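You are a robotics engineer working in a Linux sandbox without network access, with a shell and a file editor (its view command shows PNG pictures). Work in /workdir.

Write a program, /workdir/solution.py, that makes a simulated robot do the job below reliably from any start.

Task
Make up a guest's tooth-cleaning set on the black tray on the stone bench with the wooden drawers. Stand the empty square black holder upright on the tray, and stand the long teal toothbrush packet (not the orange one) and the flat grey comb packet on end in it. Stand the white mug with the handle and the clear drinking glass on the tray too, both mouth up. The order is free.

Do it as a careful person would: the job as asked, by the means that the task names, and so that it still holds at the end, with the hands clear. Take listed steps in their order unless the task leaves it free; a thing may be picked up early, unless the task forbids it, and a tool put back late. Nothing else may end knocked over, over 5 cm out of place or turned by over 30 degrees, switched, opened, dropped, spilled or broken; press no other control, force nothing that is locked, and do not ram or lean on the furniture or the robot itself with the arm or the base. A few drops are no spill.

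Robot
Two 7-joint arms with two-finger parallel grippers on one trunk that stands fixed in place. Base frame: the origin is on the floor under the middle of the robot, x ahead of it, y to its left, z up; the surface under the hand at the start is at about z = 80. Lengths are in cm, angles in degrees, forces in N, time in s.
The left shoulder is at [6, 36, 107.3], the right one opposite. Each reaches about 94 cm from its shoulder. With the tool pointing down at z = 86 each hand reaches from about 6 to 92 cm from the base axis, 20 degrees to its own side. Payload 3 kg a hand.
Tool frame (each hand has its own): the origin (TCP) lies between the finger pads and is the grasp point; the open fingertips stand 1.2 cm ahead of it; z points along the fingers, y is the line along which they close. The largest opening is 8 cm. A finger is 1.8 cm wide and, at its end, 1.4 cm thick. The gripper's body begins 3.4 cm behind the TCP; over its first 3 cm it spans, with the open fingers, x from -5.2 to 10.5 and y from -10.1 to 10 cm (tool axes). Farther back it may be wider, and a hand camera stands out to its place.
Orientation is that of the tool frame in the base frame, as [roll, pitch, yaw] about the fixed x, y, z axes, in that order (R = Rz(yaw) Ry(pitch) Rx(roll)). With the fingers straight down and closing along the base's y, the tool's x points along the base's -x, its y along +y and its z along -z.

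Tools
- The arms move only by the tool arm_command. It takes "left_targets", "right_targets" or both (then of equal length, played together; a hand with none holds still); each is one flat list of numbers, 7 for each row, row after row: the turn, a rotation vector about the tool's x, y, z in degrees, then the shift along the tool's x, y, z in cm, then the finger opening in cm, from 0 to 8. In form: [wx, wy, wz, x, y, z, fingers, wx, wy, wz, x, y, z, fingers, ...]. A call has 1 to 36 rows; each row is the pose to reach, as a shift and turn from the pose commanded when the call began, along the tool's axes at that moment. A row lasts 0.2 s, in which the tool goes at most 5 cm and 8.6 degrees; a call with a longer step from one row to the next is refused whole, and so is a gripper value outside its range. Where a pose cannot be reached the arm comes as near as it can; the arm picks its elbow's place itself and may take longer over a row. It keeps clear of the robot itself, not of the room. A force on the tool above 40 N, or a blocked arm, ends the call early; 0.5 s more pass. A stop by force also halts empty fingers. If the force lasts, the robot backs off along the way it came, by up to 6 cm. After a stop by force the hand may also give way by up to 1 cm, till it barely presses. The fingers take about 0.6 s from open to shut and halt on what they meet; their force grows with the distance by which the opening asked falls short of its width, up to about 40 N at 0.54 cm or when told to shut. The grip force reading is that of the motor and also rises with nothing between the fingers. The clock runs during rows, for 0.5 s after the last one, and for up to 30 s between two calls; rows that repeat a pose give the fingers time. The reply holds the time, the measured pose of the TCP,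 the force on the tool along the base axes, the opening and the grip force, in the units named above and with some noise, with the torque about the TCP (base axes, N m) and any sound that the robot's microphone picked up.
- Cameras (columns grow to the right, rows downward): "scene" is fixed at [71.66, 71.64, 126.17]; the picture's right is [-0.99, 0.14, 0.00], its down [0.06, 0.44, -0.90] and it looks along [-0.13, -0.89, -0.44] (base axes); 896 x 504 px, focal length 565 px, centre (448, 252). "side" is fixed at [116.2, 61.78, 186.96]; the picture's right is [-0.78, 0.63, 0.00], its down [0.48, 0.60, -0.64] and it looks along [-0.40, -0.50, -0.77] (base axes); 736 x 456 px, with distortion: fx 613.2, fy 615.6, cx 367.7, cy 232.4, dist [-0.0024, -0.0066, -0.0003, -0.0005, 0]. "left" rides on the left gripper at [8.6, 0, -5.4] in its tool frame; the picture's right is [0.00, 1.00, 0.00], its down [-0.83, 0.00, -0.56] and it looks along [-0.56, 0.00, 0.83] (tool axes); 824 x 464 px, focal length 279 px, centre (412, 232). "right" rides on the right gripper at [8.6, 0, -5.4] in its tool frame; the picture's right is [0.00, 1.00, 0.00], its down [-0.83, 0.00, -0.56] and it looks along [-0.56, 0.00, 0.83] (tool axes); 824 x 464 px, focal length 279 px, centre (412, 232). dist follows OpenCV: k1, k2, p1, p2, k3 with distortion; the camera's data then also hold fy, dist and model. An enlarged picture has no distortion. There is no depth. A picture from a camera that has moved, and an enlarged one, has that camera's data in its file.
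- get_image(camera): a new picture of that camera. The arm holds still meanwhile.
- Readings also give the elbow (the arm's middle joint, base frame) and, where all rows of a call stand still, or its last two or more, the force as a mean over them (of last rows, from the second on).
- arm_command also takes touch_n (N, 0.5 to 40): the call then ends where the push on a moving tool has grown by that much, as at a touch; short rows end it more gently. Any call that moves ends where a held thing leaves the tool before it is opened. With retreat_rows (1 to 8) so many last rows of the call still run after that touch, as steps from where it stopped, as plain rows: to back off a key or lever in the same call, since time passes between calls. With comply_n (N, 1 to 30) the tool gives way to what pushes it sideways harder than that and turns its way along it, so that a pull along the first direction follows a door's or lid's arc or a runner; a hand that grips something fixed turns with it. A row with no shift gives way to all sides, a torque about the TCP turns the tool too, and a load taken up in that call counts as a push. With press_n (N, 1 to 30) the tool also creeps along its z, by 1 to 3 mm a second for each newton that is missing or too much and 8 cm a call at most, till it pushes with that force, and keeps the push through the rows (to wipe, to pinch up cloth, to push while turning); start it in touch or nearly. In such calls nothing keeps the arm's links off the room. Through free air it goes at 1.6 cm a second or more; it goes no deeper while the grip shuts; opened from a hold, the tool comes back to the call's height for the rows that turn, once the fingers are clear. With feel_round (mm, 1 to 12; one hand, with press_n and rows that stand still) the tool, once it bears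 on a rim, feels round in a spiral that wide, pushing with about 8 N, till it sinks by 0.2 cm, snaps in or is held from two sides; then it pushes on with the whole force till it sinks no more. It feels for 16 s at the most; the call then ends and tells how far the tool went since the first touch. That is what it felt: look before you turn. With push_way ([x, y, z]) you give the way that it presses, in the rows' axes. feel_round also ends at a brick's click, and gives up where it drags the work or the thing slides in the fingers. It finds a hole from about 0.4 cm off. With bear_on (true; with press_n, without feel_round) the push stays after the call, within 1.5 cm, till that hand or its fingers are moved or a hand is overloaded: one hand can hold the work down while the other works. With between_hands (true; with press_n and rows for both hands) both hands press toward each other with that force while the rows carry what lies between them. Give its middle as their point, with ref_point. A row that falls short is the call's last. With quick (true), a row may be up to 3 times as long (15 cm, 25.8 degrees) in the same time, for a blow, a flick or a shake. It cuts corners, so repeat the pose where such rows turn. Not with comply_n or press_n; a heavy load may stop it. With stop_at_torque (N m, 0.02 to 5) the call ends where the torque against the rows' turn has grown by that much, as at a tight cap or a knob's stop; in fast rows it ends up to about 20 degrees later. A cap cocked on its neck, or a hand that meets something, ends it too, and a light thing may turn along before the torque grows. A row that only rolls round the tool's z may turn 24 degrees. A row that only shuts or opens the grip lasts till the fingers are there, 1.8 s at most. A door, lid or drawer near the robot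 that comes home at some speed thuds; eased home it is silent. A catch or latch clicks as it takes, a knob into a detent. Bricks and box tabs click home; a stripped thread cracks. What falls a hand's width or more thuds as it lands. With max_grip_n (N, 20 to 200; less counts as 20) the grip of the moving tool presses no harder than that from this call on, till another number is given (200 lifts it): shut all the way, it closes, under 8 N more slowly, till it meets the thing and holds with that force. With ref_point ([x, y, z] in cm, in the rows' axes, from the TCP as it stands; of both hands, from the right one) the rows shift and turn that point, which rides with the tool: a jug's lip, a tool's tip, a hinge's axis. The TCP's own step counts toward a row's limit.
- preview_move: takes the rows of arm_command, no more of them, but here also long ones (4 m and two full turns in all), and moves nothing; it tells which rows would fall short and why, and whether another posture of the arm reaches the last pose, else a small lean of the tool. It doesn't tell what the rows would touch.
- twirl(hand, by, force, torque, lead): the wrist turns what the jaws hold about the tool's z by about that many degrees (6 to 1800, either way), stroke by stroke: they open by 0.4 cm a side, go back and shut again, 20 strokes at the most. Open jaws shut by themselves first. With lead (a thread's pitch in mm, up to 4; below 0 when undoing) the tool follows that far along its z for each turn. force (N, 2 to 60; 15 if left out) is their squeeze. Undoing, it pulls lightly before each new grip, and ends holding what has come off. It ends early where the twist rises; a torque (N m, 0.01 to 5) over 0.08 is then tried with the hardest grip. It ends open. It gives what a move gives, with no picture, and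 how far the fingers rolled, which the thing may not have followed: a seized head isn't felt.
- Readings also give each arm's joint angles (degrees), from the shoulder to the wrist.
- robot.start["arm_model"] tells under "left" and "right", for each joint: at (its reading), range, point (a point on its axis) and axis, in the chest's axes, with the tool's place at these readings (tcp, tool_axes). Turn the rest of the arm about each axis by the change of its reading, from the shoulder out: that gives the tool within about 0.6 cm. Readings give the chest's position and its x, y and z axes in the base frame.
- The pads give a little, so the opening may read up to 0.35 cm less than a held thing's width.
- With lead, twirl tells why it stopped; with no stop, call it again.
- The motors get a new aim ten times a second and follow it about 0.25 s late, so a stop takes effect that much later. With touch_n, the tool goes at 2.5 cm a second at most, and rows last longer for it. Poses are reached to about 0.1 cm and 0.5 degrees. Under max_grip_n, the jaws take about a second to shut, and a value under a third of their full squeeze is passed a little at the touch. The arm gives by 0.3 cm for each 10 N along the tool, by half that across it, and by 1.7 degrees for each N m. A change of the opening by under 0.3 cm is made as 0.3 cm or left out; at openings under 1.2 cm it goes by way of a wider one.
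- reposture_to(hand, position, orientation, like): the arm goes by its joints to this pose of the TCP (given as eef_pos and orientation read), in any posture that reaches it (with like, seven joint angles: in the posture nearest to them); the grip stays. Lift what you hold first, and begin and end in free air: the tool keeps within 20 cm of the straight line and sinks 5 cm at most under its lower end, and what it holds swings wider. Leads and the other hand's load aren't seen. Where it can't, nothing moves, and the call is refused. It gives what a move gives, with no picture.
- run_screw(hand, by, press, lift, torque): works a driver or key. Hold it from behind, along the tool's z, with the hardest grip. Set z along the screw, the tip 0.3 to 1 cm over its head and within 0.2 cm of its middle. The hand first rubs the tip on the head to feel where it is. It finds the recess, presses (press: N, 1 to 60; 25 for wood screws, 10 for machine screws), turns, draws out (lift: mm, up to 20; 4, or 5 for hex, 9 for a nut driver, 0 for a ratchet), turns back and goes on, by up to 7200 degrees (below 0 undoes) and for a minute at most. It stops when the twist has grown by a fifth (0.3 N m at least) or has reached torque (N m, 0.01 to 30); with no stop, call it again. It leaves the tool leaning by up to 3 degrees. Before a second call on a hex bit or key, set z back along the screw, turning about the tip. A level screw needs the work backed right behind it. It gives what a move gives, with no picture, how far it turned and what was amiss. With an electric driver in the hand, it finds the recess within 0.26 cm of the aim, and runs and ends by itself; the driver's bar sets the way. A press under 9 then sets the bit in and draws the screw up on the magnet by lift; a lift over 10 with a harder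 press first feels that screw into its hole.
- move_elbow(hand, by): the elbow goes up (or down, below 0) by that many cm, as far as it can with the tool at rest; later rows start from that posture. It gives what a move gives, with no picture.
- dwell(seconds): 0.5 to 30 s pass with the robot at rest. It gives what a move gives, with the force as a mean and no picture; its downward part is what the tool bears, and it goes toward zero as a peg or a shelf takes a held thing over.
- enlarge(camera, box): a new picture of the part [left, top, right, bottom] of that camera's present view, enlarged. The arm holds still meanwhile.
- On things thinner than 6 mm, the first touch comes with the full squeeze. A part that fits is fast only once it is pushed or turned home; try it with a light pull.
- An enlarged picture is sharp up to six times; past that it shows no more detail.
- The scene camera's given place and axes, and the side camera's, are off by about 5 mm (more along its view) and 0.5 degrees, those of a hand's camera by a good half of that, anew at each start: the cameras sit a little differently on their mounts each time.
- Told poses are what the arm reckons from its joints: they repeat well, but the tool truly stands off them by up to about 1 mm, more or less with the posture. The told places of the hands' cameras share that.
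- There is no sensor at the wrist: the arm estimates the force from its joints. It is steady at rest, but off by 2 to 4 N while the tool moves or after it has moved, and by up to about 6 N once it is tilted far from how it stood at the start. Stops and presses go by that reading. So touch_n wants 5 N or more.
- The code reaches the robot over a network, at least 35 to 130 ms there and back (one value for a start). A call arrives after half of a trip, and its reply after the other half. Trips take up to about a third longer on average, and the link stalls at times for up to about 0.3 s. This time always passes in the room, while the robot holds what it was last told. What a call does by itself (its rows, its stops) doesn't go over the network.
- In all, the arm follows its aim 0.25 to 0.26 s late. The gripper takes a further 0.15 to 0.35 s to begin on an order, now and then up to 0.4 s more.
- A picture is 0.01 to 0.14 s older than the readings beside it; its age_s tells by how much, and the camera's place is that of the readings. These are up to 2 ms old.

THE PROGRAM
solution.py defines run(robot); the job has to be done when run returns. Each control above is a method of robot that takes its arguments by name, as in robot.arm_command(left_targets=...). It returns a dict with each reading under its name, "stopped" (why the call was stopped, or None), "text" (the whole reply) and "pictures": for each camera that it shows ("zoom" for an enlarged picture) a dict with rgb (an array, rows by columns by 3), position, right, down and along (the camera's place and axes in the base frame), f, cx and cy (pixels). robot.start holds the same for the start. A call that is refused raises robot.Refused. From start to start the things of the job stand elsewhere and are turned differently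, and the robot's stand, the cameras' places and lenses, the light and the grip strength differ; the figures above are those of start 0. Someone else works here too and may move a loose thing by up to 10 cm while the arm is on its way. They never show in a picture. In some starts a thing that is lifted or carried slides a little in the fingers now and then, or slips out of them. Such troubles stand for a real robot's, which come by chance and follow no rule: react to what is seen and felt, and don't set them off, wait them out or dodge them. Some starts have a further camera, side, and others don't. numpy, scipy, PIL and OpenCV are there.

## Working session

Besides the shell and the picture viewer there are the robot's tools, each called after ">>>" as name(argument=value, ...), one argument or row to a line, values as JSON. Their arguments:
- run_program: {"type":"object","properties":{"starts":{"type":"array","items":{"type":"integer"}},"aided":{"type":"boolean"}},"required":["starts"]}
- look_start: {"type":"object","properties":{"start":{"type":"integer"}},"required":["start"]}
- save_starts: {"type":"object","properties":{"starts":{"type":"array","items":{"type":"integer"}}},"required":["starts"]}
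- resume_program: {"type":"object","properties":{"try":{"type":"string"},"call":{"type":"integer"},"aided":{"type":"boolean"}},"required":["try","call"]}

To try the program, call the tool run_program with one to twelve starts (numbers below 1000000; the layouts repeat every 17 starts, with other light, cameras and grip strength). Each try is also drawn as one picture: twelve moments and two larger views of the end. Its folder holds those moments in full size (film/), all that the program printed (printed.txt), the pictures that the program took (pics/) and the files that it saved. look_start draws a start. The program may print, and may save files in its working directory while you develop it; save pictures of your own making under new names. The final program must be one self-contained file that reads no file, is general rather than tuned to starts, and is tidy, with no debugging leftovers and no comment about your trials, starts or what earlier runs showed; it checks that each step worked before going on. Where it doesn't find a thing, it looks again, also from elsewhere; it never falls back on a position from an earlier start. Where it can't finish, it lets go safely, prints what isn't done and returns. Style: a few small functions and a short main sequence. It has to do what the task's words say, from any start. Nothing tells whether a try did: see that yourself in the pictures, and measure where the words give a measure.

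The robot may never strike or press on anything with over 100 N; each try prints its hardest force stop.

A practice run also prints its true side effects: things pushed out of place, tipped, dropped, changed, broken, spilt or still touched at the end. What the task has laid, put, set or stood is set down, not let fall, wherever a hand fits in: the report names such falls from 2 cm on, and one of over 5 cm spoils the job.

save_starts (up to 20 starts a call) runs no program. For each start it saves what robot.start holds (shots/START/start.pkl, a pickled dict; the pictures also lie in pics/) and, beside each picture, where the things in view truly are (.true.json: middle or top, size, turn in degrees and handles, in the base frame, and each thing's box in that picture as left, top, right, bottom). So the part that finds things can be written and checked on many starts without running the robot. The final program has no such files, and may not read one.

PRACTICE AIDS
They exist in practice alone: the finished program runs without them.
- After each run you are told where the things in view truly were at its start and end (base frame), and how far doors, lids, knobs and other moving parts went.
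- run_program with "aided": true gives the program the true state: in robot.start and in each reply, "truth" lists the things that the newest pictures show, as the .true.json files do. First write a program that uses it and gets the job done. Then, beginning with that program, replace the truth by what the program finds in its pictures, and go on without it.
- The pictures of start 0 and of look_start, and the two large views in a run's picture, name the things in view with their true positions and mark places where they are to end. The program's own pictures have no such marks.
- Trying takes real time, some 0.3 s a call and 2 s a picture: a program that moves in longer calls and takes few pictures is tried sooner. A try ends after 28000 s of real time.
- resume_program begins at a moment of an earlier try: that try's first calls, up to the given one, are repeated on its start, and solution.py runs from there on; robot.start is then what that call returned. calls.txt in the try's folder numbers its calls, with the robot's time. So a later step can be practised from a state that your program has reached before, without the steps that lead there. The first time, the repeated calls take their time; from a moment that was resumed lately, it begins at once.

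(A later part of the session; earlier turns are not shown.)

```bash
cd /workdir/dev; sh mk.sh clean; wc -l ../solution.py; awk 'length>120' ../solution.py | wc -l; cat mk.sh
```

```text
1008 ../solution.py
0
cd /workdir/dev; cat p1_head.py > ../solution.py; printf '\n\n' >> ../solution.py; cat p2a_vision.py >> ../solution.py; printf '\n\n' >> ../solution.py; cat p2b_scene.py >> ../solution.py; printf '\n\n' >> ../solution.py; cat p3_plan.py >> ../solution.py
[ "$1" = clean ] || cat p9_debug.py >> ../solution.py
[ "$1" = drop ] && { echo "VICTIMS = $2" >> ../solution.py; cat p8_drop.py >> ../solution.py; }
true
```

```bash
cd /workdir; sed -n 1,520p solution.py
```

```text
"""Make up a tooth-cleaning set: holder, mug and glass on the tray, two packets on end in the holder.

The robot looks over the bench with a hand's camera, takes one step and looks again, until nothing is left to do.
Things are found by fitting their outlines to the pictures. Vessels are pinched by the wall and carried low;
packets are taken by one end, swung upright and lowered into the holder.

A hand's pose is (x, y, z, yaw, tilt): fingers down, tilted towards the heading `yaw`.
A thing's place is (x, y, z, yaw, ahead, left): its middle, its heading and how it leans from there.
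Lengths are in cm and angles in degrees, in the base frame.
"""
from collections import Counter, namedtuple
from itertools import combinations, islice, product

import cv2
import numpy as np
from scipy import ndimage
from scipy.spatial.transform import Rotation

BENCH = 80.0
TRAY_FLOOR = 0.4
SIZE = {  # length, width, height
    'tray': (30.0, 20.0, 1.8), 'holder': (8.4, 7.5, 9.7), 'mug': (8.1, 8.1, 9.5),
    'glass': (7.9, 7.9, 9.2), 'toothbrush': (22.8, 4.7, 1.4), 'comb': (19.0, 3.6, 0.6)}
WALL = {'holder': 0.4, 'mug': 0.5, 'glass': 0.25}
CUPS, VESSELS, PACKETS = ('mug', 'glass'), ('mug', 'glass', 'holder'), ('toothbrush', 'comb')
LOOKALIKE = {'mug': 'glass', 'glass': 'mug'}
HANDLE_REACH = 7.8
COLOUR = {  # log brightness, green over red and blue over green, relative to the bench; and the tolerances
    'tray': ((-2.0, -0.03, 0), (1.0, 0.3, 0.3)), 'holder': ((-3.0, 0, 0.1), (1.3, 1, 1)),
    'toothbrush': ((-0.5, 0.6, 0.2), (1.5, 0.4, 0.2)), 'comb': ((-0.6, 0.08, 0), (1.0, 0.06, 0.15)),
    'mug': ((-0.2, 0, 0), (1.2, 0.15, 0.2)), 'bench': ((0, -0.02, -0.02), (0.7, 0.12, 0.16))}
SLOTS = np.array([(8.1, -3.2), (0.0, 3.6), (-8.5, -3.6)])  # on the tray; the holder takes the first

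SHOULDER = {'left': np.array([6, 36, 107.3]), 'right': np.array([6, -36, 107.3])}
TWIST = {'left': (-160, 100), 'right': (-100, 160)}
PARK = {'left': (28, 44, 110, 0, 0), 'right': (50, -38, 114, 0, 0)}
STATIONS = (  # for the right hand's camera: a round of the bench, and a second one if something is missing
    [(58, 8, 112, 0, -5), (71, -10, 112, -60, 0), (60, -16, 113, 0, -5), (60, -42, 113, 0, -5), (76, -32, 112, 70, 0)],
    [(66, -44, 113, 110, 0), (72, -26, 112, 0, 0), (66, -4, 112, 45, 0), (52, 12, 114, -30, 0)])
WRIST = 20.7  # behind the TCP
SAFE_Z, UNWIND_Z = 110.0, 122.0  # an empty hand travels this high, in straight lines and by the joints
CARRY_HEIGHTS = (4.3, 12.0)  # of a thing's underside: over the tray's rim, or else over the vessels too
GENTLY = {'step': 2.0, 'turn': 5.0}  # a row's shift and turn with a thing in the hand
PINCH_OPENING = 3.0
END_GRIP, END_TILT = 2.5, 14.0  # how far from its end and how slanted a packet is taken to stand it up
END_AHEAD = {'toothbrush': 0.6, 'comb': 1.3}  # how far ahead of the TCP it then lies
WALL_GAP, WALL_LEAN = 0.5, 2.0  # a packet is let go this near to the holder's wall and leaning towards it
MOST_STEPS = 20
BLURS = (6, 6, 2.5, 2.5, 1, 1, 1)  # pixels, from a coarse to a fine look
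FOUND = 0.18  # the least match at which a thing counts as seen
HEAD_START = 0.07
Model = namedtuple('Model', 'outline core colour')
RNG = np.random.default_rng(0)


# ---------------------------------------------------------------- geometry

def wrap(angle, period=360):
    return (angle + period / 2) % period - period / 2


def heading(yaw):
    return np.stack([np.cos(np.radians(yaw)), np.sin(np.radians(yaw))], -1)


def turned(xy, yaw):
    (x, y), (c, s) = parts(xy), parts(heading(yaw))
    return columns(c * x - s * y, s * x + c * y)


def grid(*ranges):
    return np.stack(np.meshgrid(*ranges, indexing='ij'), -1).reshape(-1, len(ranges)).astype(float)


def columns(*values):
    return np.stack(np.broadcast_arrays(*values), -1).astype(float)


def parts(vectors):
    return np.moveaxis(vectors, -1, 0)


def norm(vectors):
    return np.linalg.norm(vectors, axis=-1)


def axes(pose):
    """Rotation matrices of hand poses or of things' places."""
    pose = np.asarray(pose, float)
    angles = pose[..., [3, 5, 4]] * (1, -1, 1) if pose.shape[-1] == 6 else columns(pose[..., 3], 0, 180 - pose[..., 4])
    return Rotation.from_euler('ZXY', angles.reshape(-1, 3), degrees=True).as_matrix().reshape(*angles.shape, 3)


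def to_base(pose, points):
    return np.asarray(points) @ np.swapaxes(axes(pose), -1, -2) + np.asarray(pose)[..., None, :3]


def raised(pose, dz):
    pose = np.array(pose, float)
    pose[..., 2] += dz
    return pose


def spun(place, by):
    """The place turned about the thing's own upright."""
    return columns(*parts(place[..., :3]), place[..., 3] + by, *parts(turned(place[..., 4:], -by)))


def lean(place, yaw):
    """How far the thing leans towards that heading."""
    return turned(place[..., 4:], place[..., 3] - yaw)[..., 0]


def carried(pose, start, goal):
    """The hand's pose once the thing that it holds has gone from one place to another."""
    held_at = ((pose[..., :3] - start[:3]) @ axes(start))[..., None, :]
    yaw = pose[..., 3] + goal[..., 3] - start[3]
    tilt = pose[..., 4] + lean(start, pose[..., 3]) - lean(goal, yaw)
    return columns(*parts(to_base(goal, held_at)[..., 0, :]), yaw, tilt)


def sampled(way, count):
    """Points along the legs of one or many ways."""
    share = np.linspace(0, 1, count)[:, None]
    points = way[..., :-1, None, :] * (1 - share) + way[..., 1:, None, :] * share
    return points.reshape(*way.shape[:-2], -1, way.shape[-1])


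def lines(starts, ends, count):
    return sampled(np.stack(np.broadcast_arrays(starts, ends), -2), count)


def resting(name, x, y, yaw, floor=0.0):
    return columns(x, y, BENCH + floor + SIZE[name][2] / 2, yaw, 0, 0)


def footprint(name):
    """Points round the thing's underside, in its own frame."""
    length, width, height = SIZE[name]
    if name in CUPS:
        xy = length / 2 * heading(np.arange(0, 360, 30))
        xy = np.vstack([xy, [[HANDLE_REACH, 0]]]) if name == 'mug' else xy
    else:
        xy = grid(np.linspace(-length / 2, length / 2, int(length / 4) + 1), [-width / 2, 0, width / 2])
    return columns(*xy.T, -height / 2)


def hand_points(opening=None):
    """Points on the front of the gripper's body and its camera, or with an opening on the fingertips."""
    if opening is not None:
        sides = opening / 2 + np.array([0, 1.4])
        return grid([-0.9, 0.9], np.r_[sides, -sides], [1.2])
    return np.vstack([grid(np.linspace(-5.2, 5.2, 4), np.linspace(-10, 10, 7), [-3.4]),
                      grid([8, 10.5], [-2.5, 2.5], [-3.4])])


def spare_reach(side, poses):
    """How much farther the arm could stretch; negative also where the wrist cannot turn that far."""
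    along_tool = axes(poses)[..., 2]
    flange = poses[..., :3] - WRIST * along_tool - SHOULDER[side]
    along = (flange * along_tool).sum(-1)
    stretch = np.hypot(along, np.sqrt(norm(flange) ** 2 - along ** 2) - 8.8)
    twist = poses[..., 3] - np.degrees(np.arctan2(flange[..., 1], flange[..., 0]))
    return np.minimum(70.5 - stretch, np.minimum(twist - TWIST[side][0], TWIST[side][1] - twist))


# ---------------------------------------------------------------- one arm

class Hand:
    def __init__(self, robot, side):
        self.robot, self.side, self.opening, self.pose = robot, side, 8.0, np.zeros(5)
        self.home_joints = robot.start[side + '_joint angles']
        self.read(robot.start)
        self.camera_shift = camera_shift(self, robot.start['pictures'][side])

    def look(self):
        return View(self.robot.get_image(camera=self.side)['pictures'][self.side], self, self.camera_shift)

    def holding(self):
        return self.opening == 0 and self.width > 0.1

    def read(self, reply):
        self.axes = Rotation.from_euler('xyz', reply[self.side + '_orientation'], degrees=True).as_matrix()
        yaw = np.degrees(np.arctan2(-self.axes[0, 1], self.axes[1, 1]))
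        tilt = np.degrees(np.arctan2(-self.axes[2, 0], -self.axes[2, 2]))
        self.pose = np.r_[reply[self.side + '_eef_pos'], self.pose[3] + wrap(yaw - self.pose[3]), tilt]
        self.width, self.stopped = reply[self.side + '_grip_width'], reply['stopped']

    def command(self, rows, **options):
        self.read(self.robot.arm_command(**{self.side + '_targets': np.ravel(rows).tolist()}, **options))

    def move(self, *way, step=4.0, turn=7.0, **options):
        """Go through the poses in straight lines; true if the hand got to the last one."""
        poses = [self.pose]
        for goal in np.array(way, float):
            change = goal - poses[-1]
            count = int(max(norm(change[:3]) / step, norm(change[3:]) / turn)) + 1
            poses += list(np.linspace(poses[-1], goal, count + 1)[1:])
        poses = np.array(poses[1:])
        while len(poses):
            count = int(np.cumprod(norm(poses[:36, 3:] - self.pose[3:]) < 150).sum())
            now, poses = poses[:count], poses[count:]
            turns = Rotation.from_matrix(self.axes.T @ axes(now)).as_rotvec(degrees=True)
            shifts = (now[:, :3] - self.pose[:3]) @ self.axes
            self.command(np.c_[turns, shifts, np.full(count, self.opening)], **options)
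            miss = self.pose - now[-1]
            if self.stopped or norm(miss[:3]) > 0.7 or norm(miss[3:]) > 1.5:
                return False
        return True

    def cross_to(self, pose):
        """Go up, across and down, drawing the hand in where the arm is too short at that height."""
        way = np.array([self.pose, pose])
        way[:, 2] = np.maximum(way[:, 2], SAFE_Z)
        way = sampled(way, 4)
        inward = SHOULDER[self.side][:2] - way[:, :2]
        way[:, :2] += inward / norm(inward)[:, None] * np.clip(-1.2 * spare_reach(self.side, way), 0, 12)[:, None]
        return self.move(*way, pose)

    def unwind(self):
        """Go high up and then, by the joints, back to the posture that the arm began in."""
        self.move(raised(self.pose, UNWIND_Z - self.pose[2]))
        try:
            self.read(self.robot.reposture_to(hand=self.side, position=[*PARK[self.side][:2], UNWIND_Z],
                                              orientation=[180, 0, 180], like=self.home_joints))
        except self.robot.Refused:
            return False
        self.pose[3] = wrap(self.pose[3])
        return True

    def travel(self, pose):
        """Take the empty hand to the pose, unwinding the arm if its joints come to their ends on the way."""
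        return self.cross_to(pose) or (not self.stopped and self.unwind() and self.cross_to(pose))

    def lower(self, pose, step=0.25):
        """Feel the way down to the pose; returns how far above it the hand came to rest."""
        for touch in (6, 8, 8):
            before = self.pose[2]
            self.move(pose, step=step, touch_n=touch)
            if self.pose[2] - pose[2] < 0.6 or before - self.pose[2] < 0.35:
                break
        return self.pose[2] - pose[2]

    def grip(self, opening):
        self.opening = opening
        self.command([0, 0, 0, 0, 0, 0, opening])

    def let_go(self, opening):
        self.grip(opening)
        self.move(raised(self.pose, 4), step=1.5)

    def park(self):
        if norm(self.pose - PARK[self.side]) > 2:
            self.travel(PARK[self.side])


# ---------------------------------------------------------------- seeing

def edge(start, end, count, seen_from=(0, 0, 0), radius=0.0):
    """Samples of a straight edge, or of a tube's outline: point, direction, the side it shows on, radius."""
    points = np.linspace(start, end, 2 * count + 1)[1::2]
    return [(*point, *np.subtract(end, start), *seen_from, radius) for point in points]


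def cup_outline(name):
    top, rim, foot = SIZE[name][2] / 2, (SIZE[name][0] - WALL[name]) / 2, SIZE[name][0] / 2 - 0.3
    rows = []
    for side, (c, s) in product((1, -1), heading(np.arange(0, 360, 20))):
        rows += [(rim * c, rim * s, top, -s, c, 0, 0, 0, 0, side * WALL[name] * 0.45)]
        rows += [(foot * c, foot * s, 0.4 - top, -s, c, 0, *np.array([c, s, 0]) * (name == 'mug'), 0)] * (side > 0)
    for side in (1, -1):
        rows += edge((0, 0, -top), (0, 0, 0), 4, radius=side * (foot + 0.1))
        rows += edge((0, 0, 0), (0, 0, top), 4, radius=side * (foot + 0.25))
        for c, s in heading(np.arange(-100, 101, 25)) if name == 'mug' else []:
            x, z = 5.3 + 1.85 * c, 0.8 + 2.6 * s
            rows += [(x, 0, z, -1.85 * s, 0, 2.6 * c, top - z, 0, x - rim, side * 0.62)]
    return rows


def box_outline(name):
    length, width, height = SIZE[name]
    top = 0 if name in PACKETS else height / 2
    width = width - 0.45 if name == 'toothbrush' else width
    corners, rows = np.array([(1, -1), (1, 1), (-1, 1), (-1, -1)]) * (length / 2, width / 2), []
    for a, b in zip(corners, np.roll(corners, -1, 0)):
        rows += edge((*a, top), (*b, top), 12 if name == 'tray' else 8)
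        if name == 'tray':
            for inset, z, count, side in (0.3, 0.2 - top, 12, a + b), (0.5, TRAY_FLOOR - top, 4, -a - b):
                rows += edge((*a - inset * np.sign(a), z), (*b - inset * np.sign(b), z), count, seen_from=(*side, 0))
        if name == 'holder':
            rows += edge((*a, 0.25 - top), (*b, 0.25 - top), 4, seen_from=(*(a + b), 0))
            rows += edge((*a, -top), (*a, top), 4, seen_from=(*a, 4))
    return rows


def pads_outline():
    """The open fingers' black pads, in the tool frame."""
    corners = np.array([(0.87, 4.25, 0.89), (0.87, 5.02, 0.89), (0.87, 5.02, -0.6),
                        (0.87, 4.9, -0.6), (-0.87, 4.9, -0.64), (-0.87, 4.2, -0.64)])
    return [row for side, i in product((1, -1), (0, 1, 3, 4)) for row in edge(*corners[i:i + 2] * (1, side, 1), 8)]


def model(name, standing=False):
    """A thing's outline, points inside it and its colour; of a standing packet the part above the holder."""
    outline = np.array(cup_outline(name) if name in CUPS else box_outline(name))
    outline[:, 3:6] /= norm(outline[:, 3:6])[:, None]
    core = grid(np.linspace(-0.42, 0.42, 5), [-0.25, 0.25], [-0.25, 0.25]) * SIZE[name]
    if not standing:
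        return Model(outline, core, COLOUR.get(name))
    rim, (colour, tolerance) = SIZE['holder'][2] - SIZE[name][0] / 2, COLOUR[name]
    return Model(outline[outline[:, 0] > rim], core[core[:, 0] > rim], (colour, np.maximum(tolerance, 0.16)))


def edge_maps(tone):
    """For each blur a complex picture: the edges' doubled directions, faint edges as strong as bold ones."""
    slope = ((cv2.Sobel(tone, -1, 1, 0) + 1j * cv2.Sobel(tone, -1, 0, 1)) ** 2).sum(-1)
    strength = abs(slope) + 1e-9
    crest = cv2.morphologyEx(strength, cv2.MORPH_TOPHAT, np.ones((7, 7)))
    edges = slope / strength * crest / (cv2.dilate(strength, np.ones((5, 5))) + 6 * np.median(strength))
    return {blur: ndimage.gaussian_filter(edges, blur) * np.hypot(1, blur) for blur in set(BLURS)}


class View:
    """A picture of a hand's camera, as edge directions and as colours relative to the bench's."""

    def __init__(self, picture, hand, shift=(0, 0, 0)):
        self.origin = picture['position'] + hand.axes @ shift
        self.axes = np.array([picture[key] for key in ('right', 'down', 'along')]).T
        self.focal, self.centre = picture['f'], picture['cx'] + 1j * picture['cy']
        tone = cv2.GaussianBlur(np.log(picture['rgb'].astype(np.float32) + 8), (0, 0), 0.8)
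        self.open = self.clear_of(hand, tone.shape[:2])
        self.edges, self.colours = edge_maps(tone), self.colours_of(tone)

    def clear_of(self, hand, shape):
        """The part of the picture that the gripper does not hide."""
        mask = np.zeros(shape, np.uint8)
        mask[1:int(self.centre.imag + 0.75 * self.focal), 1:-1] = 1
        finger = np.vstack([grid([-1.0, 1.0], [-0.1, 1.5], [1.1]), grid([-1.4, 1.4], [0.6, 3.2], [-3.4])])
        for side in (1, -1):
            corners = self.project(to_base(hand.pose, (finger + (0, hand.width / 2, 0)) * (1, side, 1)))
            cv2.fillConvexPoly(mask, cv2.convexHull(columns(corners.real, corners.imag).astype(np.int32)), 0)
        return mask

    def colours_of(self, tone):
        bench, shown = self.sample(tone, self.project(grid(np.arange(58, 85), np.arange(-50, 50), [BENCH])))
        bench = bench[shown * bench[:, 1] >= np.median(bench[shown > 0, 1])] if shown.any() else tone[0]
        red, green, blue = parts(tone - np.median(bench, 0))
        return cv2.GaussianBlur(np.dstack([green, green - red, blue - green]), (0, 0), 1.5)

    def pixels(self, rays):
        return self.centre + self.focal * (rays[..., 0] + 1j * rays[..., 1]) / np.maximum(rays[..., 2], 0.1)

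    def project(self, points):
        return self.pixels((points - self.origin) @ self.axes)

    def sample(self, image, pixels):
        rows = np.clip(pixels.imag + 0.5, 0, len(image) - 1).astype(int)
        cols = np.clip(pixels.real + 0.5, 0, image.shape[1] - 1).astype(int)
        return image[rows, cols], self.open[rows, cols]

    def edge_fit(self, outline, places, blur):
        """How well the picture's edges run along the outline at these places, and how much of it shows."""
        turn = np.swapaxes(axes(places), -1, -2) @ self.axes
        rays = outline[:, :3] @ turn + (places[..., None, :3] - self.origin) @ self.axes
        along, facing = outline[:, 3:6] @ turn, ((outline[:, 6:9] @ turn) * rays).sum(-1) <= 0
        aside, radius = np.cross(along, rays), outline[:, 9]
        rays += aside * (radius / np.sqrt(np.maximum(norm(aside) ** 2 - radius ** 2, 1)))[..., None]
        pixels = self.pixels(rays)
        direction = self.pixels(rays + 0.001 * along) - pixels + 1e-9
        found, shown = self.sample(self.edges[blur], pixels)
        agreement = -(found * direction.conj() / direction).real
        return np.array([(agreement * shown * facing).mean(-1), (shown * facing).mean(-1)])

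    def colour_fit(self, points, colour, tolerance):
        seen, shown = self.sample(self.colours, self.project(points))
        likeness = 1 / (1 + norm((seen - colour) / tolerance) ** 4)
        return np.array([(likeness * shown).mean(-1), shown.mean(-1)])

    def bare(self, points):
        """Where the plain top of the bench shows."""
        busy, _ = self.sample(cv2.GaussianBlur(abs(self.edges[1]), (0, 0), 4), self.project(points))
        return (self.colour_fit(points[..., None, :], *COLOUR['bench'])[0] > 0.5) & (busy < 0.06)


def pooled(fits):
    """The mean fit over what the views show; lower where they show little."""
    total, shown = sum(fits)
    return total / (shown + 0.15)


def colour_match(views, thing, places):
    if thing.colour is None:
        return np.ones(places.shape[:-1])
    points = to_base(places, thing.core)
    return pooled(view.colour_fit(points, *thing.colour) for view in views)


def match(views, thing, places, blur):
    edges = pooled(view.edge_fit(thing.outline, places, blur) for view in views)
    return edges * (0.25 + 0.75 * colour_match(views, thing, places))


def refine(views, thing, places, spread):
    """Climb from each place to the best match near it; returns the places and their matches."""
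    for blur, scale in zip(BLURS, (1, 0.6, 0.4, 0.25, 0.15, 0.1, 0.05)):
        trials = places[:, None] + RNG.normal(size=(len(places), 40, 6)) * spread * scale
        trials[:, 0] = places
        scores = match(views, thing, trials, blur)
        places = trials[range(len(places)), scores.argmax(1)]
    return places, scores.max(1)


def likeliest(views, thing, places, apart=2.5):
    """A few of the places, well apart, that match best at a coarse look."""
    colours = colour_match(views, thing, places)
    best = np.argsort(-colours)[:4000]
    places, chosen = places[best], []
    scores = match(views, thing, places, BLURS[0]) * np.sqrt(colours[best])
    for _ in range(8):
        chosen.append(places[scores.argmax()])
        scores[norm(places[:, :3] - chosen[-1][:3]) < apart] = -1
    return np.array(chosen)


def with_handle(views, places):
    """Turn a mug's places to where its handle shows; a handle that should show and doesn't counts against."""
    outline, turns = model('mug').outline, spun(places[:, None], np.arange(0, 360, 6))
    agreement, shown = sum(view.edge_fit(outline[outline[:, 0] > 4.5], turns, 1) for view in views)
    return turns[range(len(places)), (agreement - 0.08 * shown).argmax(1)]


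def fitted(views, name, places, spread):
    """The best matches of a thing near some of these places, as pairs of place and match."""
    thing = model(name)
    places, _ = refine(views, thing, places, spread)
    if name == 'mug':
        places = with_handle(views, places)
    if name == 'holder':
        places = np.vstack([places, spun(places, 90)])
    return list(zip(*refine(views, thing, places, spread / 2)))


def camera_shift(hand, picture):
    """How far the camera sits from its told place, judging by where it sees the open fingers."""
    view, pads = View(picture, hand), Model(np.array(pads_outline()), None, None)
    view.open[:] = 1
    tool = np.r_[hand.pose[:4], 180 - hand.pose[4], 0]
    places = likeliest([view], pads, tool + grid(*[np.arange(-0.9, 1, 0.15)] * 3, [0], [0], [0]), apart=0.25)
    places, scores = refine([view], pads, places, np.array([0.12, 0.12, 0.12, 0, 0, 0]))
    return (tool - places[scores.argmax()])[:3] @ hand.axes


def tip_at(name, slant):
    """Where in the tool frame the far end of a packet is that hangs in the fingers at that slant."""
    along, across = parts((SIZE[name][0] - END_GRIP) * heading(slant))
    return columns(-along, 0, across + END_AHEAD[name])


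def hanging_slant(view, hand, name):
    """The held packet's slant, from where it ends against the black holder under it; or None."""
    slants = END_TILT + np.arange(-12, 26, 0.25)
    strips = tip_at(name, slants)[:, None] + grid([0], np.linspace(-0.35, 0.35, 15), [-0.35]) * SIZE[name]
    colours, _ = view.sample(view.colours, view.project(to_base(hand.pose, strips)))
    tint, span = ((0, 2, 0), 12) if name == 'toothbrush' else ((1, -2, 0), len(slants))  # teal end, or grey all along
    signal = colours.mean(1) @ tint
    steps = [signal[i + 2:i + span].min() - signal[i - 5:i - 1].max() for i in range(5, len(slants) - 12)]
    return slants[5 + np.argmax(steps)] if max(steps) > 0.3 else None


# ---------------------------------------------------------------- what stands where

def spread(name):
    """How far a thing's place is varied when it is fitted to the pictures."""
    return np.array([0.8, 0.8, 0, {'glass': 0, 'holder': 10}.get(name, 4), 0, 0])


def yaws_of(name):
    return [0] if name in CUPS else np.arange(0, 180, 15 if name == 'holder' else 6)


def outside(name, place, points):
    """How far the points are from the thing, seen from above; negative inside it."""
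    local = turned(points[..., :2] - place[:2], -place[3])
    if name in CUPS:
        handle = norm(np.maximum(abs(local - (5.6, 0)) - (1.4, 0), 0)) - 0.7
        return np.minimum(norm(local) - SIZE[name][0] / 2, handle if name == 'mug' else np.inf)
    beyond = abs(local) - np.array(SIZE[name][:2]) / 2
    return norm(np.maximum(beyond, 0)) + np.minimum(beyond.max(-1), 0)


def head_start(place, expected):
    return 0 if expected is None else HEAD_START / (1 + norm(place[:2] - expected[:2]) ** 3 / 4)


def best_choice(options):
    """From each list of places and matches one place or None: the best matches that are not in each other's way."""
    def apart(choice):
        places = [place for place, _ in choice if place is not None]
        return all(norm(a[:2] - b[:2]) > 6 for a, b in combinations(places, 2))

    choices = filter(apart, product(*[found + [(None, FOUND)] for found in options]))
    return [place for place, _ in max(choices, key=lambda choice: sum(score for _, score in choice))]


class Scene:
    """The things' places and the free parts of the bench, as the hands' cameras have shown them."""

    cells = grid(np.arange(40, 112), np.arange(-80, 60), [BENCH]).reshape(72, 140, 3)

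    def __init__(self, hands):
        self.hands, self.places, self.standing, self.slots = hands, {}, set(), {}
        self.attempts, self.alarms = Counter(), Counter()

    def survey(self, view=None):
        """Look over the bench, from further stations too if something is missing."""
        hand, known, views = self.hands['right'], self.places, [view] if view else []
        self.hands['left'].park()
        hand.opening = 8.0
        for stations in STATIONS:
            for station in stations:
```

```bash
cd /workdir; sed -n 520,1010p solution.py
```

```text
            for station in stations:
                hand.travel(station)
                views.append(hand.look())
            self.find_all(views, known)
            if len(self.places) == len(SIZE):
                break

    def find_all(self, views, known):
        """Find the bench's front and right end, the things on it, and what else is in the way."""
        bare = ndimage.binary_opening(np.any([view.bare(self.cells) for view in views], 0), np.ones((3, 3)))
        self.front = self.cells[np.argmax(bare.sum(1) > 25), 0, 0] - 1
        self.end = self.cells[0, np.argmax(bare.sum(0) > 8), 1] - 1
        self.places = {}
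        for names in ('tray',), VESSELS, ('toothbrush',), ('comb',):
            places = best_choice([self.candidates(views, name, known) for name in names])
            self.places.update((name, place) for name, place in zip(names, places) if place is not None)
        if 'tray' in self.places and 'tray' in known:
            self.places['tray'][3] = known['tray'][3] + wrap(self.places['tray'][3] - known['tray'][3], 180)
        self.standing = {name for name in PACKETS if name in self.places and self.places[name][4] < -45}
        away = np.min([outside(name, place, self.cells) for name, place in self.places.items()], 0, initial=99)
        in_front = self.cells[..., 0] <= self.front + 27
        self.to_other = ndimage.distance_transform_edt(bare | (away < 2.5)) - 0.5
        self.to_back_row = ndimage.distance_transform_edt(bare | (away < 3.8) | in_front) - 0.5

    def settled(self, name, x, y, yaw):
        """Places of a thing that rests on the bench or, where the tray is, on that."""
        over_tray = 'tray' in self.places and outside('tray', self.places['tray'], columns(x, y)) < 0
        return resting(name, x, y, yaw, TRAY_FLOOR * over_tray)

    def candidates(self, views, name, known):
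        """Where the thing may be, each place with its match; where it is expected it has a head start."""
        before, lookalike = known.get(name), known.get(LOOKALIKE.get(name))
        found = self.at_rest(views, name, before)
        if name in PACKETS:
            inside = self.in_holder(views, name) if 'holder' in self.places and self.attempts[name] else []
            return found + [(place, score + HEAD_START * (name in self.standing)) for place, score in inside]
        if name in VESSELS and 'tray' in self.places:
            found += self.on_rim(views, name)
        return [(place, score + head_start(place, before) - head_start(place, lookalike)) for place, score in found]

    def at_rest(self, views, name, before):
        """The places, with their matches, at which the thing may rest flat on the bench or the tray."""
        step = 1 if name in CUPS else 1.5
        area = grid(np.arange(self.front + 1, self.front + 34, step), np.arange(self.end + 1, 45, step), yaws_of(name))
        places = likeliest(views, model(name), self.settled(name, *area.T))
        if before is not None:
            places = np.vstack([places, self.settled(name, *before[[0, 1, 3]])])
        return fitted(views, name, places, spread(name))

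    def on_rim(self, views, name):
        """The places, with their matches, at which the vessel may lean on the tray's rim."""
        tray = self.places['tray']
        x, y, yaw, slope = grid(np.arange(-20, 21), np.arange(-15, 16), yaws_of(name), [-24, -14, 20]).T
        xy = columns(x, y)
        outward = np.sign(xy) * (abs(xy) > np.array(SIZE['tray'][:2]) / 2 - 5)
        places = columns(*(tray[:2] + turned(xy, tray[3])).T, BENCH + 1.2 + SIZE[name][2] / 2, yaw,
                         *turned(slope[:, None] * outward, tray[3] - yaw).T)
        places = likeliest(views, model(name), places[outward.any(1)])
        found = fitted(views, name, places, spread(name) + (0, 0, 0.3, 0, 4, 4))
        return [(place, score - 0.04) for place, score in found if 10 < norm(place[4:]) < 40]

    def in_holder(self, views, name):
        """The places, with their matches, at which the packet may be standing in the holder."""
        holder, length, thing = self.places['holder'], SIZE[name][0], model(name, standing=True)
        foot, aside, yaw, ahead, left = grid(np.arange(-3, 4, 1.5), [-1.5, 0, 1.5], [0, 90],
                                             np.arange(-35, 36, 5), np.arange(-12, 13, 6)).T
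        places = columns(*(holder[:2] + turned(columns(foot, aside), holder[3] + yaw)).T,
                         holder[2] - SIZE['holder'][2] / 2 + WALL['holder'], holder[3] + yaw, ahead - 90, left)
        places[:, :3] += length / 2 * axes(places)[..., 0]
        places = likeliest(views, thing, places, apart=1.5)
        for scale in (1, 0.5):
            places, scores = refine(views, thing, places, np.array([0.6, 0.6, 0.2, 8, 3, 3]) * scale)
        inside = outside('holder', holder, to_base(places, [[SIZE['holder'][2] - length / 2, 0, 0]])[:, 0]) < 0.3
        return list(zip(places[inside], scores[inside]))

    def seen_again(self, view, name, doubt=0.04):
        """The thing's place in this view, or None if it has moved; each alarm makes the next need more proof."""
        thing, before = model(name), self.places[name]
        shifts = np.arange(-12, 12.1, 1.5)
        around = before + grid(shifts, shifts, [0], np.arange(-3, 4) * 2 * spread(name)[3], [0], [0])
        free = norm(around[:, :2] - before[:2]) > 2
        for other in set(self.places) - {name, 'tray'} if name != 'tray' else ():
            free &= outside(other, self.places[other], around) > 0
        _, elsewhere = refine([view], thing, likeliest([view], thing, around[free]), spread(name) * 0.6)
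        places, scores = refine([view], thing, np.array([before] * 4), spread(name) * 0.4)
        moved = elsewhere.max() > scores.max() + doubt * (1 + self.alarms[name])
        self.alarms[name] += moved
        return None if moved else places[scores.argmax()]

    def has_slid(self, view, name, place):
        """Whether the held vessel hangs so far under that place that it might catch on the tray's rim."""
        places = raised([place] * 7, -np.linspace(0, 3, 7))
        places, scores = refine([view], model(name), places, np.array([0.3, 0.3, 0.3, 2, 2, 2]))
        slid = place[2] - places[scores.argmax(), 2] > 1.4 + 0.3 * self.alarms[name]
        self.alarms[name] += slid
        return slid

    def on_tray(self, name):
        if name not in self.places or 'tray' not in self.places or self.places[name][4:].any():
            return False
        base = to_base(self.places[name], footprint(name))
        return outside('tray', self.places['tray'], base[norm(base[:, :2] - self.places[name][:2]) < 6]).max() < -0.4

    def left_to_do(self):
        done = self.standing | set(filter(self.on_tray, VESSELS))
        return [name for name in VESSELS + PACKETS if name not in done]

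    def off_slot(self, name):
        tray = self.places['tray']
        return norm(tray[:2] + turned(self.slots[name], tray[3]) - self.places[name][:2]) > 1.5

    def variety(self, name, shape):
        """Chance terms for merits, so that a thing which has taken several attempts is tried another way."""
        return RNG.normal(size=shape) * 0.5 * max(0, self.attempts[name] - 1)

    def distances(self, points, skip):
        """For each thing, how far the points are from it and how high it reaches."""
        for name, place in self.places.items():
            if name in self.standing:
                yield norm(points[..., :2] - place[:2]) - 4, BENCH + SIZE[name][0] + 1
            elif name != skip:
                yield outside(name, place, points), place[2] + SIZE[name][2] / 2

    def look_up(self, table, points):
        return ndimage.map_coordinates(table, parts(points[..., :2] - self.cells[0, 0, :2]), order=1, mode='nearest')

    def gap(self, points, skip):
        """The least room between each set of points and the things, the back row and the walls."""
        obstacles = [*self.distances(points, skip), (self.look_up(self.to_back_row, points), BENCH + 9)]
        gaps = [np.maximum(distance, 2 * (points[..., 2] - top)) for distance, top in obstacles]
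        return np.min(gaps + [self.front + 45 - points[..., 0], points[..., 1] - self.end + 11], 0).min(-1)

    def bare_room(self, points, skip):
        """How much bare bench lies round each set of points."""
        to_things = [distance for distance, _ in self.distances(points, skip)]
        return np.min(to_things + [self.look_up(self.to_other, points)], 0).min(-1)


# ---------------------------------------------------------------- planning

def wall_grasps(place, name):
    """Poses that pinch a vessel's wall from above, each with a merit."""
    length, width, height = SIZE[name]
    around = {'holder': np.arange(0, 360, 90), 'mug': np.arange(45, 316, 15), 'glass': np.arange(0, 360, 15)}[name]
    around, flip, tilt = grid(around, np.arange(-810, 811, 180), [0, 12, -12, 24, -24, 36, -36]).T
    radius = np.where(around % 180 == 0, length, width) / 2 - WALL[name] / 2
    slant, yaw = np.radians(abs(tilt)), place[3] + around + flip
    depth = np.minimum(1.4, 3.4 / np.cos(slant) - 4.3 * np.tan(slant) - 0.4)
    points = to_base(place, columns(*(radius * heading(around).T), height / 2 - depth))
    return columns(*points.T, yaw, tilt - lean(place, yaw)), -abs(tilt) / 10 - abs(lean(place, yaw + 90)) / 2


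def edge_grasps(place, name, offsets, tilt):
    """Poses that take a flat packet by its long edges, low or, beside a thinner thing, high up."""
    height = SIZE[name][2]
    offset, flip, lift = grid(offsets, np.arange(-720, 721, 180), [0.15, 0.7] if height > 1 else [0.15]).T
    x, y = (place[:2] + offset[:, None] * heading(place[3] + flip)).T
    tip = 1.2 * np.cos(np.radians(tilt)) + 0.9 * np.sin(np.radians(tilt))
    poses = columns(x, y, place[2] - height / 2 + lift + tip, place[3] + flip, tilt)
    return poses, -abs(offset) / 8 - lift


def opening_for(name):
    return SIZE[name][1] + 1.6 if name in PACKETS else PINCH_OPENING


def pose_merit(scene, name, side, poses):
    """Room and reach that the open hand has at these poses; minus infinity where they are too little."""
    body = scene.gap(to_base(poses, hand_points()), name)
    tips = scene.gap(to_base(poses, hand_points(opening_for(name))), name)
    reach = np.minimum(spare_reach(side, poses), spare_reach(side, raised(poses, 9)))
    merit = np.minimum(body, 3) / 2 + np.minimum(tips, 1.2) * 2 + np.minimum(reach, 3) / 3 - abs(poses[..., 3]) / 200
    return np.where((body > 0.6) & (tips > 0.2) & (reach > 0), merit + scene.variety(name, merit.shape), -np.inf)


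def best_first(options, merits, count):
    order = np.argsort(-merits)[:count]
    return options[order[np.isfinite(merits[order])]], merits[order[np.isfinite(merits[order])]]


def find_route(scene, name, side, grasp, start, goal, height):
    """The shortest clear way, as places of the thing, at that height over the bench; or None."""
    count = 300
    ends = np.array([start, goal])
    ends[:, 2], ends[:, 4:] = BENCH + height + SIZE[name][2] / 2, 0
    share = np.sort(RNG.uniform(size=(count, 2, 1)), axis=1)
    detour = RNG.normal(size=(count, 2, 6)) * np.linspace(0, 1, count)[:, None, None] * (12, 12, 0, 30, 0, 0)
    ways = np.tile(ends[[0, 0, 1, 1]], (count, 1, 1))
    ways[:, 1:3] = ends[0] + share * (ends[1] - ends[0]) + detour
    places = sampled(ways, 12)
    poses = carried(grasp, start, places)
    room = scene.gap(np.concatenate([to_base(places, footprint(name)), to_base(poses, hand_points())], -2), name)
    from_ends = norm((places[..., None, :4] - ends[:, :4]) * (1, 1, 0, 0.1))
    wanted = np.minimum(2.0, (room[0, [0, -1]] - 0.3 + 0.15 * from_ends).min(-1))
    over_bench = places[..., 0] >= min(scene.front + 6, *ends[:, 0]) - 0.01
    clear = ((room >= wanted) & over_bench & (spare_reach(side, poses) > -0.5)).all(1)
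    lengths = norm(np.diff(ways[..., :4], axis=1) * (1, 1, 0, 0.1)).sum(1)
    return ways[clear][lengths[clear].argmin()] if clear.any() else None


def plan_carry(scene, name, side, goals, goal_merits, height):
    """A grasp, a goal and the way between them for that hand; or None."""
    start = scene.places[name]
    offsets = np.linspace(-1, 1, 13) * (SIZE[name][0] / 2 - 2)
    grasps, merits = wall_grasps(start, name) if name in VESSELS else edge_grasps(start, name, offsets, 0)
    grasps, merits = best_first(grasps, merits + pose_merit(scene, name, side, grasps), 80)
    if not len(grasps) or not len(goals):
        return None
    period = 360 if name == 'mug' else 180
    goals = np.concatenate([goals + (0, 0, 0, turn, 0, 0) for turn in np.arange(-720, 721, period)])
    merit = np.resize(goal_merits, len(goals)) - abs(goals[:, 3] - start[3]) / 90
    goals, merit = best_first(goals, merit, 120)
    merit = merit + merits[:, None] + pose_merit(scene, name, side, carried(grasps[:, None], start, goals))
    pairs, _ = best_first(grid(range(len(grasps)), range(len(goals))).astype(int), merit.ravel(), 30)
    for i, j in pairs[::6]:
        way = find_route(scene, name, side, grasps[i], start, goals[j], height)
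        if way is not None:
            return grasps[i], way, goals[j]
    return None


def tip_poses(tip, targets):
    """Hand poses that bring a held packet's tip (tool frame) to targets (x, y, z, yaw, tilt)."""
    poses = np.array(targets, float)
    poses[..., :3] -= axes(poses) @ tip
    return poses


def insertion(scene, name, yaw, slant):
    """Hand poses that hold a packet upright: over the holder, inside it, by its wall, and on its floor.

    The first packet goes to the wall away from the hand and the second to the near one.
    """
    holder, upright = scene.places['holder'], slant - 90
    inside = SIZE['holder'][int(abs(wrap(yaw - holder[3], 180)) > 45)] / 2 - WALL['holder'] - SIZE[name][2] / 2
    side = 1 if scene.standing else -1
    middle, by_wall = holder[:2] + side * np.array([[inside - 1.6], [inside - WALL_GAP]]) * heading(yaw)
    leaning = upright - side * WALL_LEAN
    floor = holder[2] - SIZE['holder'][2] / 2 + WALL['holder']
    return tip_poses(tip_at(name, slant), [
        (*middle, floor + 11.5, yaw, upright), (*middle, floor + 6.5, yaw, upright),
        (*by_wall, floor + 3, yaw, leaning), (*by_wall, floor, yaw, leaning)])


def arm_gap(scene, poses, skip):
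    """Room round the gripper's body and the wrist behind it."""
    wrist = poses[..., :3] - WRIST * axes(poses)[..., 2]
    inward = SHOULDER['right'] - wrist
    wrist = raised(wrist + 7 * inward / norm(inward)[..., None], -11)
    under_wrist = wrist[..., None, :] + grid([-5, 0, 5], [-5, 0, 5], [0])
    return scene.gap(np.concatenate([to_base(poses, hand_points()), under_wrist], -2), skip)


def insertion_merit(scene, name, yaw):
    """Best with reach and room to spare, across the holder's width and parallel to a packet that is already in."""
    poses = insertion(scene, name, yaw, END_TILT)
    reach, room = spare_reach('right', poses).min(), arm_gap(scene, poses, name).min()
    across = {other: abs(wrap(yaw - place[3], 180)) > 45 for other, place in scene.places.items()}
    merit = min(reach, 4) / 2 + min(room, 3) + across['holder'] - 3 * any(across[other] for other in scene.standing)
    return merit - abs(yaw - 120) / 30 if reach > -0.5 and room > 0 else -np.inf


def insertion_yaw(scene):
    """From which side of the holder the right hand comes with the packets."""
    yaws = 120 + wrap(scene.places['holder'][3] - 120, 90) + np.array([0, -90, 90])
    return max(yaws, key=lambda yaw: insertion_merit(scene, 'toothbrush', yaw))


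def swing_spots(scene, name, yaw):
    """Targets for an upright packet's tip, with merits: over bare bench, with the holder in the camera's view."""
    away, bearing, askew = grid([14, 19, 24, 29], np.arange(50, 171, 15), [0, 30]).T
    x, y = (scene.places['holder'][:2] + away[:, None] * heading(bearing)).T
    spots = columns(x, y, BENCH + 3, bearing + askew, END_TILT - 90)
    bare = scene.bare_room(spots[:, None, :3], name)
    merits = np.minimum(bare, 10) - abs(away - 20) / 5 - abs(spots[:, 3] - yaw) / 15 + scene.variety(name, len(spots))
    return spots[bare > 3], merits[bare > 3]


def plan_standing(scene, name, place):
    """A grasp at the packet's end, the way to swing it upright and the way on to the holder; or None."""
    length, yaw = SIZE[name][0], insertion_yaw(scene)
    grasps, merits = edge_grasps(place, name, [END_GRIP - length / 2], END_TILT)
    merits = merits + pose_merit(scene, name, 'right', grasps) - abs(grasps[:, 3] - yaw) / 60
    spots, spot_merits = swing_spots(scene, name, yaw)
    entry = insertion(scene, name, yaw, END_TILT)[0] + np.r_[3 * heading(yaw), 0, 0, 0]
    for grasp in best_first(grasps, merits, 3 if len(spots) else 0)[0]:
        end = np.r_[place[:2] + length / 2 * heading(grasp[3]), place[2]]
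        tip = (end - grasp[:3]) @ axes(grasp)
        swings = tip_poses(tip, lines(np.r_[raised(end, 3), grasp[3:]], spots, 12))
        approaches = lines(raised(swings[:, -1], entry[2] - swings[0, -1, 2]), entry, 6)
        packet = to_base(swings, np.linspace(0, 1, 5)[:, None] * tip) - (0, 0, 1)
        room = np.minimum(scene.gap(packet, name) - 2, arm_gap(scene, swings, name)).min(1)
        reach = spare_reach('right', np.hstack([swings, approaches])).min(1)
        merit = spot_merits + np.minimum(room, 2) + np.minimum(reach, 3) - norm(spots[:, :2] - end[:2]) / 20
        usable = (room > 0.3) & (reach > -0.5)
        if usable.any():
            best = np.where(usable, merit, -np.inf).argmax()
            return grasp, swings[best], approaches[best]
    return None


def relay_spots(scene, name):
    """Bare places on the bench from which the right hand can do the rest, with their merits."""
    start = scene.places[name]
    yaws = np.arange(0, 180, 30) if name in PACKETS else [start[3]]
    spots = resting(name, *grid(np.arange(6, 30, 2) + scene.front, np.arange(-30, 24, 2), yaws).T)
    room, away = scene.bare_room(to_base(spots, footprint(name)), name), norm(spots[:, :2] - start[:2])
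    too_far = np.maximum(norm(spots[:, :2] - SHOULDER['right'][:2]) - 70, 0)
    merits = np.minimum(room, 7) / 2 - too_far / 4 - away / 40
    spots, merits = best_first(spots, np.where((room > 2.5) & (away > 3), merits, -np.inf), 150)
    if name in PACKETS:
        usable = list(islice((i for i, spot in enumerate(spots) if plan_standing(scene, name, spot)), 10))
        return spots[usable], merits[usable]
    return spots[:30], merits[:30]


def choose_slots(scene):
    """Zigzag places on the tray (in its frame): the holder nearest to the packets, no cup over the edge."""
    tray = scene.places['tray']

    def merit(slots):
        xy = tray[:2] + turned(slots, tray[3])
        return xy[0, 1] - 0.5 * xy[0, 0] - 3 * max(0, scene.front + 3 - xy[:, 0].min())

    slots = max((SLOTS * mirror for mirror in product((1, -1), repeat=2)), key=merit)
    nearer, farther = sorted(CUPS, key=lambda cup: norm(scene.places.get(cup, tray)[:2] - tray[:2]))
    return {nearer: slots[2], farther: slots[1], 'holder': slots[0]}


def slot_goals(scene, name):
    """The vessel's slot with every turn that keeps it inside the tray and off the others' slots."""
    tray = scene.places['tray']
    yaws = np.arange(0, 360, 10)
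    goals = resting(name, *(tray[:2] + turned(scene.slots[name], tray[3])), yaws, TRAY_FLOOR)
    rim = turned(to_base(goals, footprint(name))[..., :2] - tray[:2], -tray[3])
    inside = (np.array(SIZE['tray'][:2]) / 2 - 1 - abs(rim)).min((1, 2))
    others = np.array([slot for other, slot in scene.slots.items() if other != name])
    apart = norm(rim[:, :, None] - others).min((1, 2)) - 4.5
    merits = np.minimum(inside, 1.2) * 3 + np.minimum(apart, 2)
    if name == 'holder':
        merits -= abs(wrap(yaws - 30, 180)) / 40 + abs(wrap(yaws - 30, 90)) / 20
    return best_first(goals, np.where((inside > 0.3) & (apart > 0.5), merits, -np.inf), len(goals))


# ---------------------------------------------------------------- the steps

def take(scene, hand, name, grasp):
    """Come down on the thing, watching that it stays where it was, and shut the fingers on it."""
    hand.opening = opening_for(name)
    if not hand.travel(raised(grasp, 9 if name in VESSELS else 12)):
        return False
    place = scene.seen_again(hand.look(), name)
    if place is None:
        return False
    grasp, scene.places[name] = carried(grasp, scene.places[name], place), place
    close_by = grasp + np.r_[4.5 * axes(place)[:, 2], 0, 0]
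    if not hand.move(close_by) or scene.seen_again(hand.look(), name) is None or hand.lower(grasp) > 0.5:
        return False
    hand.grip(0)
    return hand.holding() and abs(hand.width - (WALL[name] if name in VESSELS else SIZE[name][1])) < 0.6


def put_back(hand, poses):
    """Take what the hand still holds back along the poses and set it down at the first."""
    if hand.holding():
        hand.move(*poses[max(1, norm(poses - hand.pose).argmin() - 1):0:-1], **GENTLY)
    if hand.holding():
        hand.lower(poses[0])


def bring_to_tray(scene, hand, name, way, poses):
    """Carry a vessel over the tray, checking that it will clear the rim and that the tray has stayed in place."""
    places = sampled(way, 40)
    at_rim = np.argmax(outside('tray', scene.places['tray'], to_base(places, footprint(name))).min(1) < 1)
    leg = at_rim // 40 + 1
    if at_rim and (not hand.move(*poses[1:leg], sampled(poses, 40)[at_rim], **GENTLY)
                   or scene.has_slid(hand.look(), name, places[at_rim])):
        return False
    return hand.move(*poses[leg:], **GENTLY) and scene.seen_again(hand.look(), 'tray', doubt=0.12) is not None


def carry(scene, hand, name, grasp, way, goal):
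    """Pick the thing up, carry it low along the way and set it down at the goal."""
    if take(scene, hand, name, grasp):
        grasp, start = hand.pose, scene.places[name]
        way[0, [0, 1, 3]] = start[[0, 1, 3]]
        poses, to_tray = carried(grasp, start, way), outside('tray', scene.places['tray'], goal) < 0
        if (hand.move(poses[0], step=1.0)
                and (bring_to_tray(scene, hand, name, way, poses) if to_tray else hand.move(*poses[1:], **GENTLY))
                and hand.lower(raised(carried(grasp, start, goal), -0.2)) < 3.2):
            scene.places[name] = goal
        else:
            put_back(hand, np.vstack([grasp, sampled(poses, 4)]))
    hand.let_go(opening_for(name))


def insert(scene, hand, name):
    """Lower the hanging packet into the holder, allowing for how it has turned in the fingers."""
    yaw, slant = insertion_yaw(scene), END_TILT
    for _ in range(4):
        if not hand.holding() or not hand.move(insertion(scene, name, yaw, slant)[0], step=2.0):
            return False
        seen = hanging_slant(hand.look(), hand, name)
        if seen is not None and abs(seen - slant) < 2:
            over, inside, leaning, down = insertion(scene, name, yaw, seen)
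            if hand.move(over) and hand.lower(inside, step=0.5) < 0.6:
                hand.move(leaning, step=0.3, turn=1.5, touch_n=8)
                if hand.lower(raised(down, -0.3)) < 3:
                    return True
            hand.move(raised(hand.pose, over[2] - hand.pose[2]), step=1.5)
        slant = END_TILT if seen is None else seen
    return False


def stand_packet(scene, hand, name, grasp, swing, approach):
    """Take the packet by one end, swing it upright and stand it in the holder; gives a view of it there."""
    if take(scene, hand, name, grasp):
        poses = np.vstack([hand.pose, raised(hand.pose, 3), swing[1:], approach])
        if (hand.move(poses[1], step=1.0) and hand.move(*swing[1:], step=3.0)
                and scene.seen_again(hand.look(), 'holder', doubt=0.08) is not None
                and hand.move(*approach, step=3.0) and insert(scene, hand, name)):
            scene.standing.add(name)
            hand.grip(opening_for(name))
            hand.move(hand.pose - np.r_[6 * hand.axes[:, 2], 0, 0], step=1.5)
            return hand.look()
        put_back(hand, poses)
    hand.let_go(opening_for(name))
    return None


def plan_step(scene, hands, names):
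    """A step that finishes one of these things or brings it nearer, as a function and its arguments."""
    for height, name in product(CARRY_HEIGHTS, [name for name in names if name in scene.places]):
        if name in PACKETS:
            plan = plan_standing(scene, name, scene.places[name])
        else:
            plan = plan_carry(scene, name, 'right', *slot_goals(scene, name), height)
        if plan:
            return stand_packet if name in PACKETS else carry, hands['right'], name, plan
        if scene.attempts[name] > 3 and height < max(CARRY_HEIGHTS):
            continue
        spots = relay_spots(scene, name)
        for side in ('left', 'right'):
            plan = plan_carry(scene, name, side, *spots, height)
            if plan:
                return carry, hands[side], name, plan
    return None


def next_step(scene, hands):
    """The vessels come first, each to its slot so that there is room for all; then the packets."""
    left, step = scene.left_to_do(), None
    if 'tray' in scene.places and set(left) & set(VESSELS):
        scene.slots = scene.slots or choose_slots(scene)
        step = plan_step(scene, hands, [name for name in scene.slots if name in left or scene.off_slot(name)])
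    if not step and 'holder' not in left:
        step = plan_step(scene, hands, [name for name in left if name in PACKETS])
    return step


def make_up_set(scene, hands):
    scene.survey()
    for _ in range(MOST_STEPS):
        step = next_step(scene, hands)
        if not step and scene.left_to_do():
            scene.survey()
            step = next_step(scene, hands)
        if not step:
            break
        action, hand, name, plan = step
        scene.attempts[name] += 1
        hands['left' if hand.side == 'right' else 'right'].park()
        scene.survey(action(scene, hand, name, *plan))


def run(robot):
    hands = {side: Hand(robot, side) for side in SHOULDER}
    scene = Scene(hands)
    try:
        make_up_set(scene, hands)
        for hand in hands.values():
            hand.park()
    except robot.Refused as reason:
        print('A move was refused:', reason)
        for hand in hands.values():
            if hand.holding():
                hand.lower(np.r_[hand.pose[:2], BENCH, hand.pose[3:]])
                hand.let_go(hand.width + 2)
    print('Not done: ' + ', '.join(scene.left_to_do()) if scene.left_to_do() else 'The set is made up.')
```

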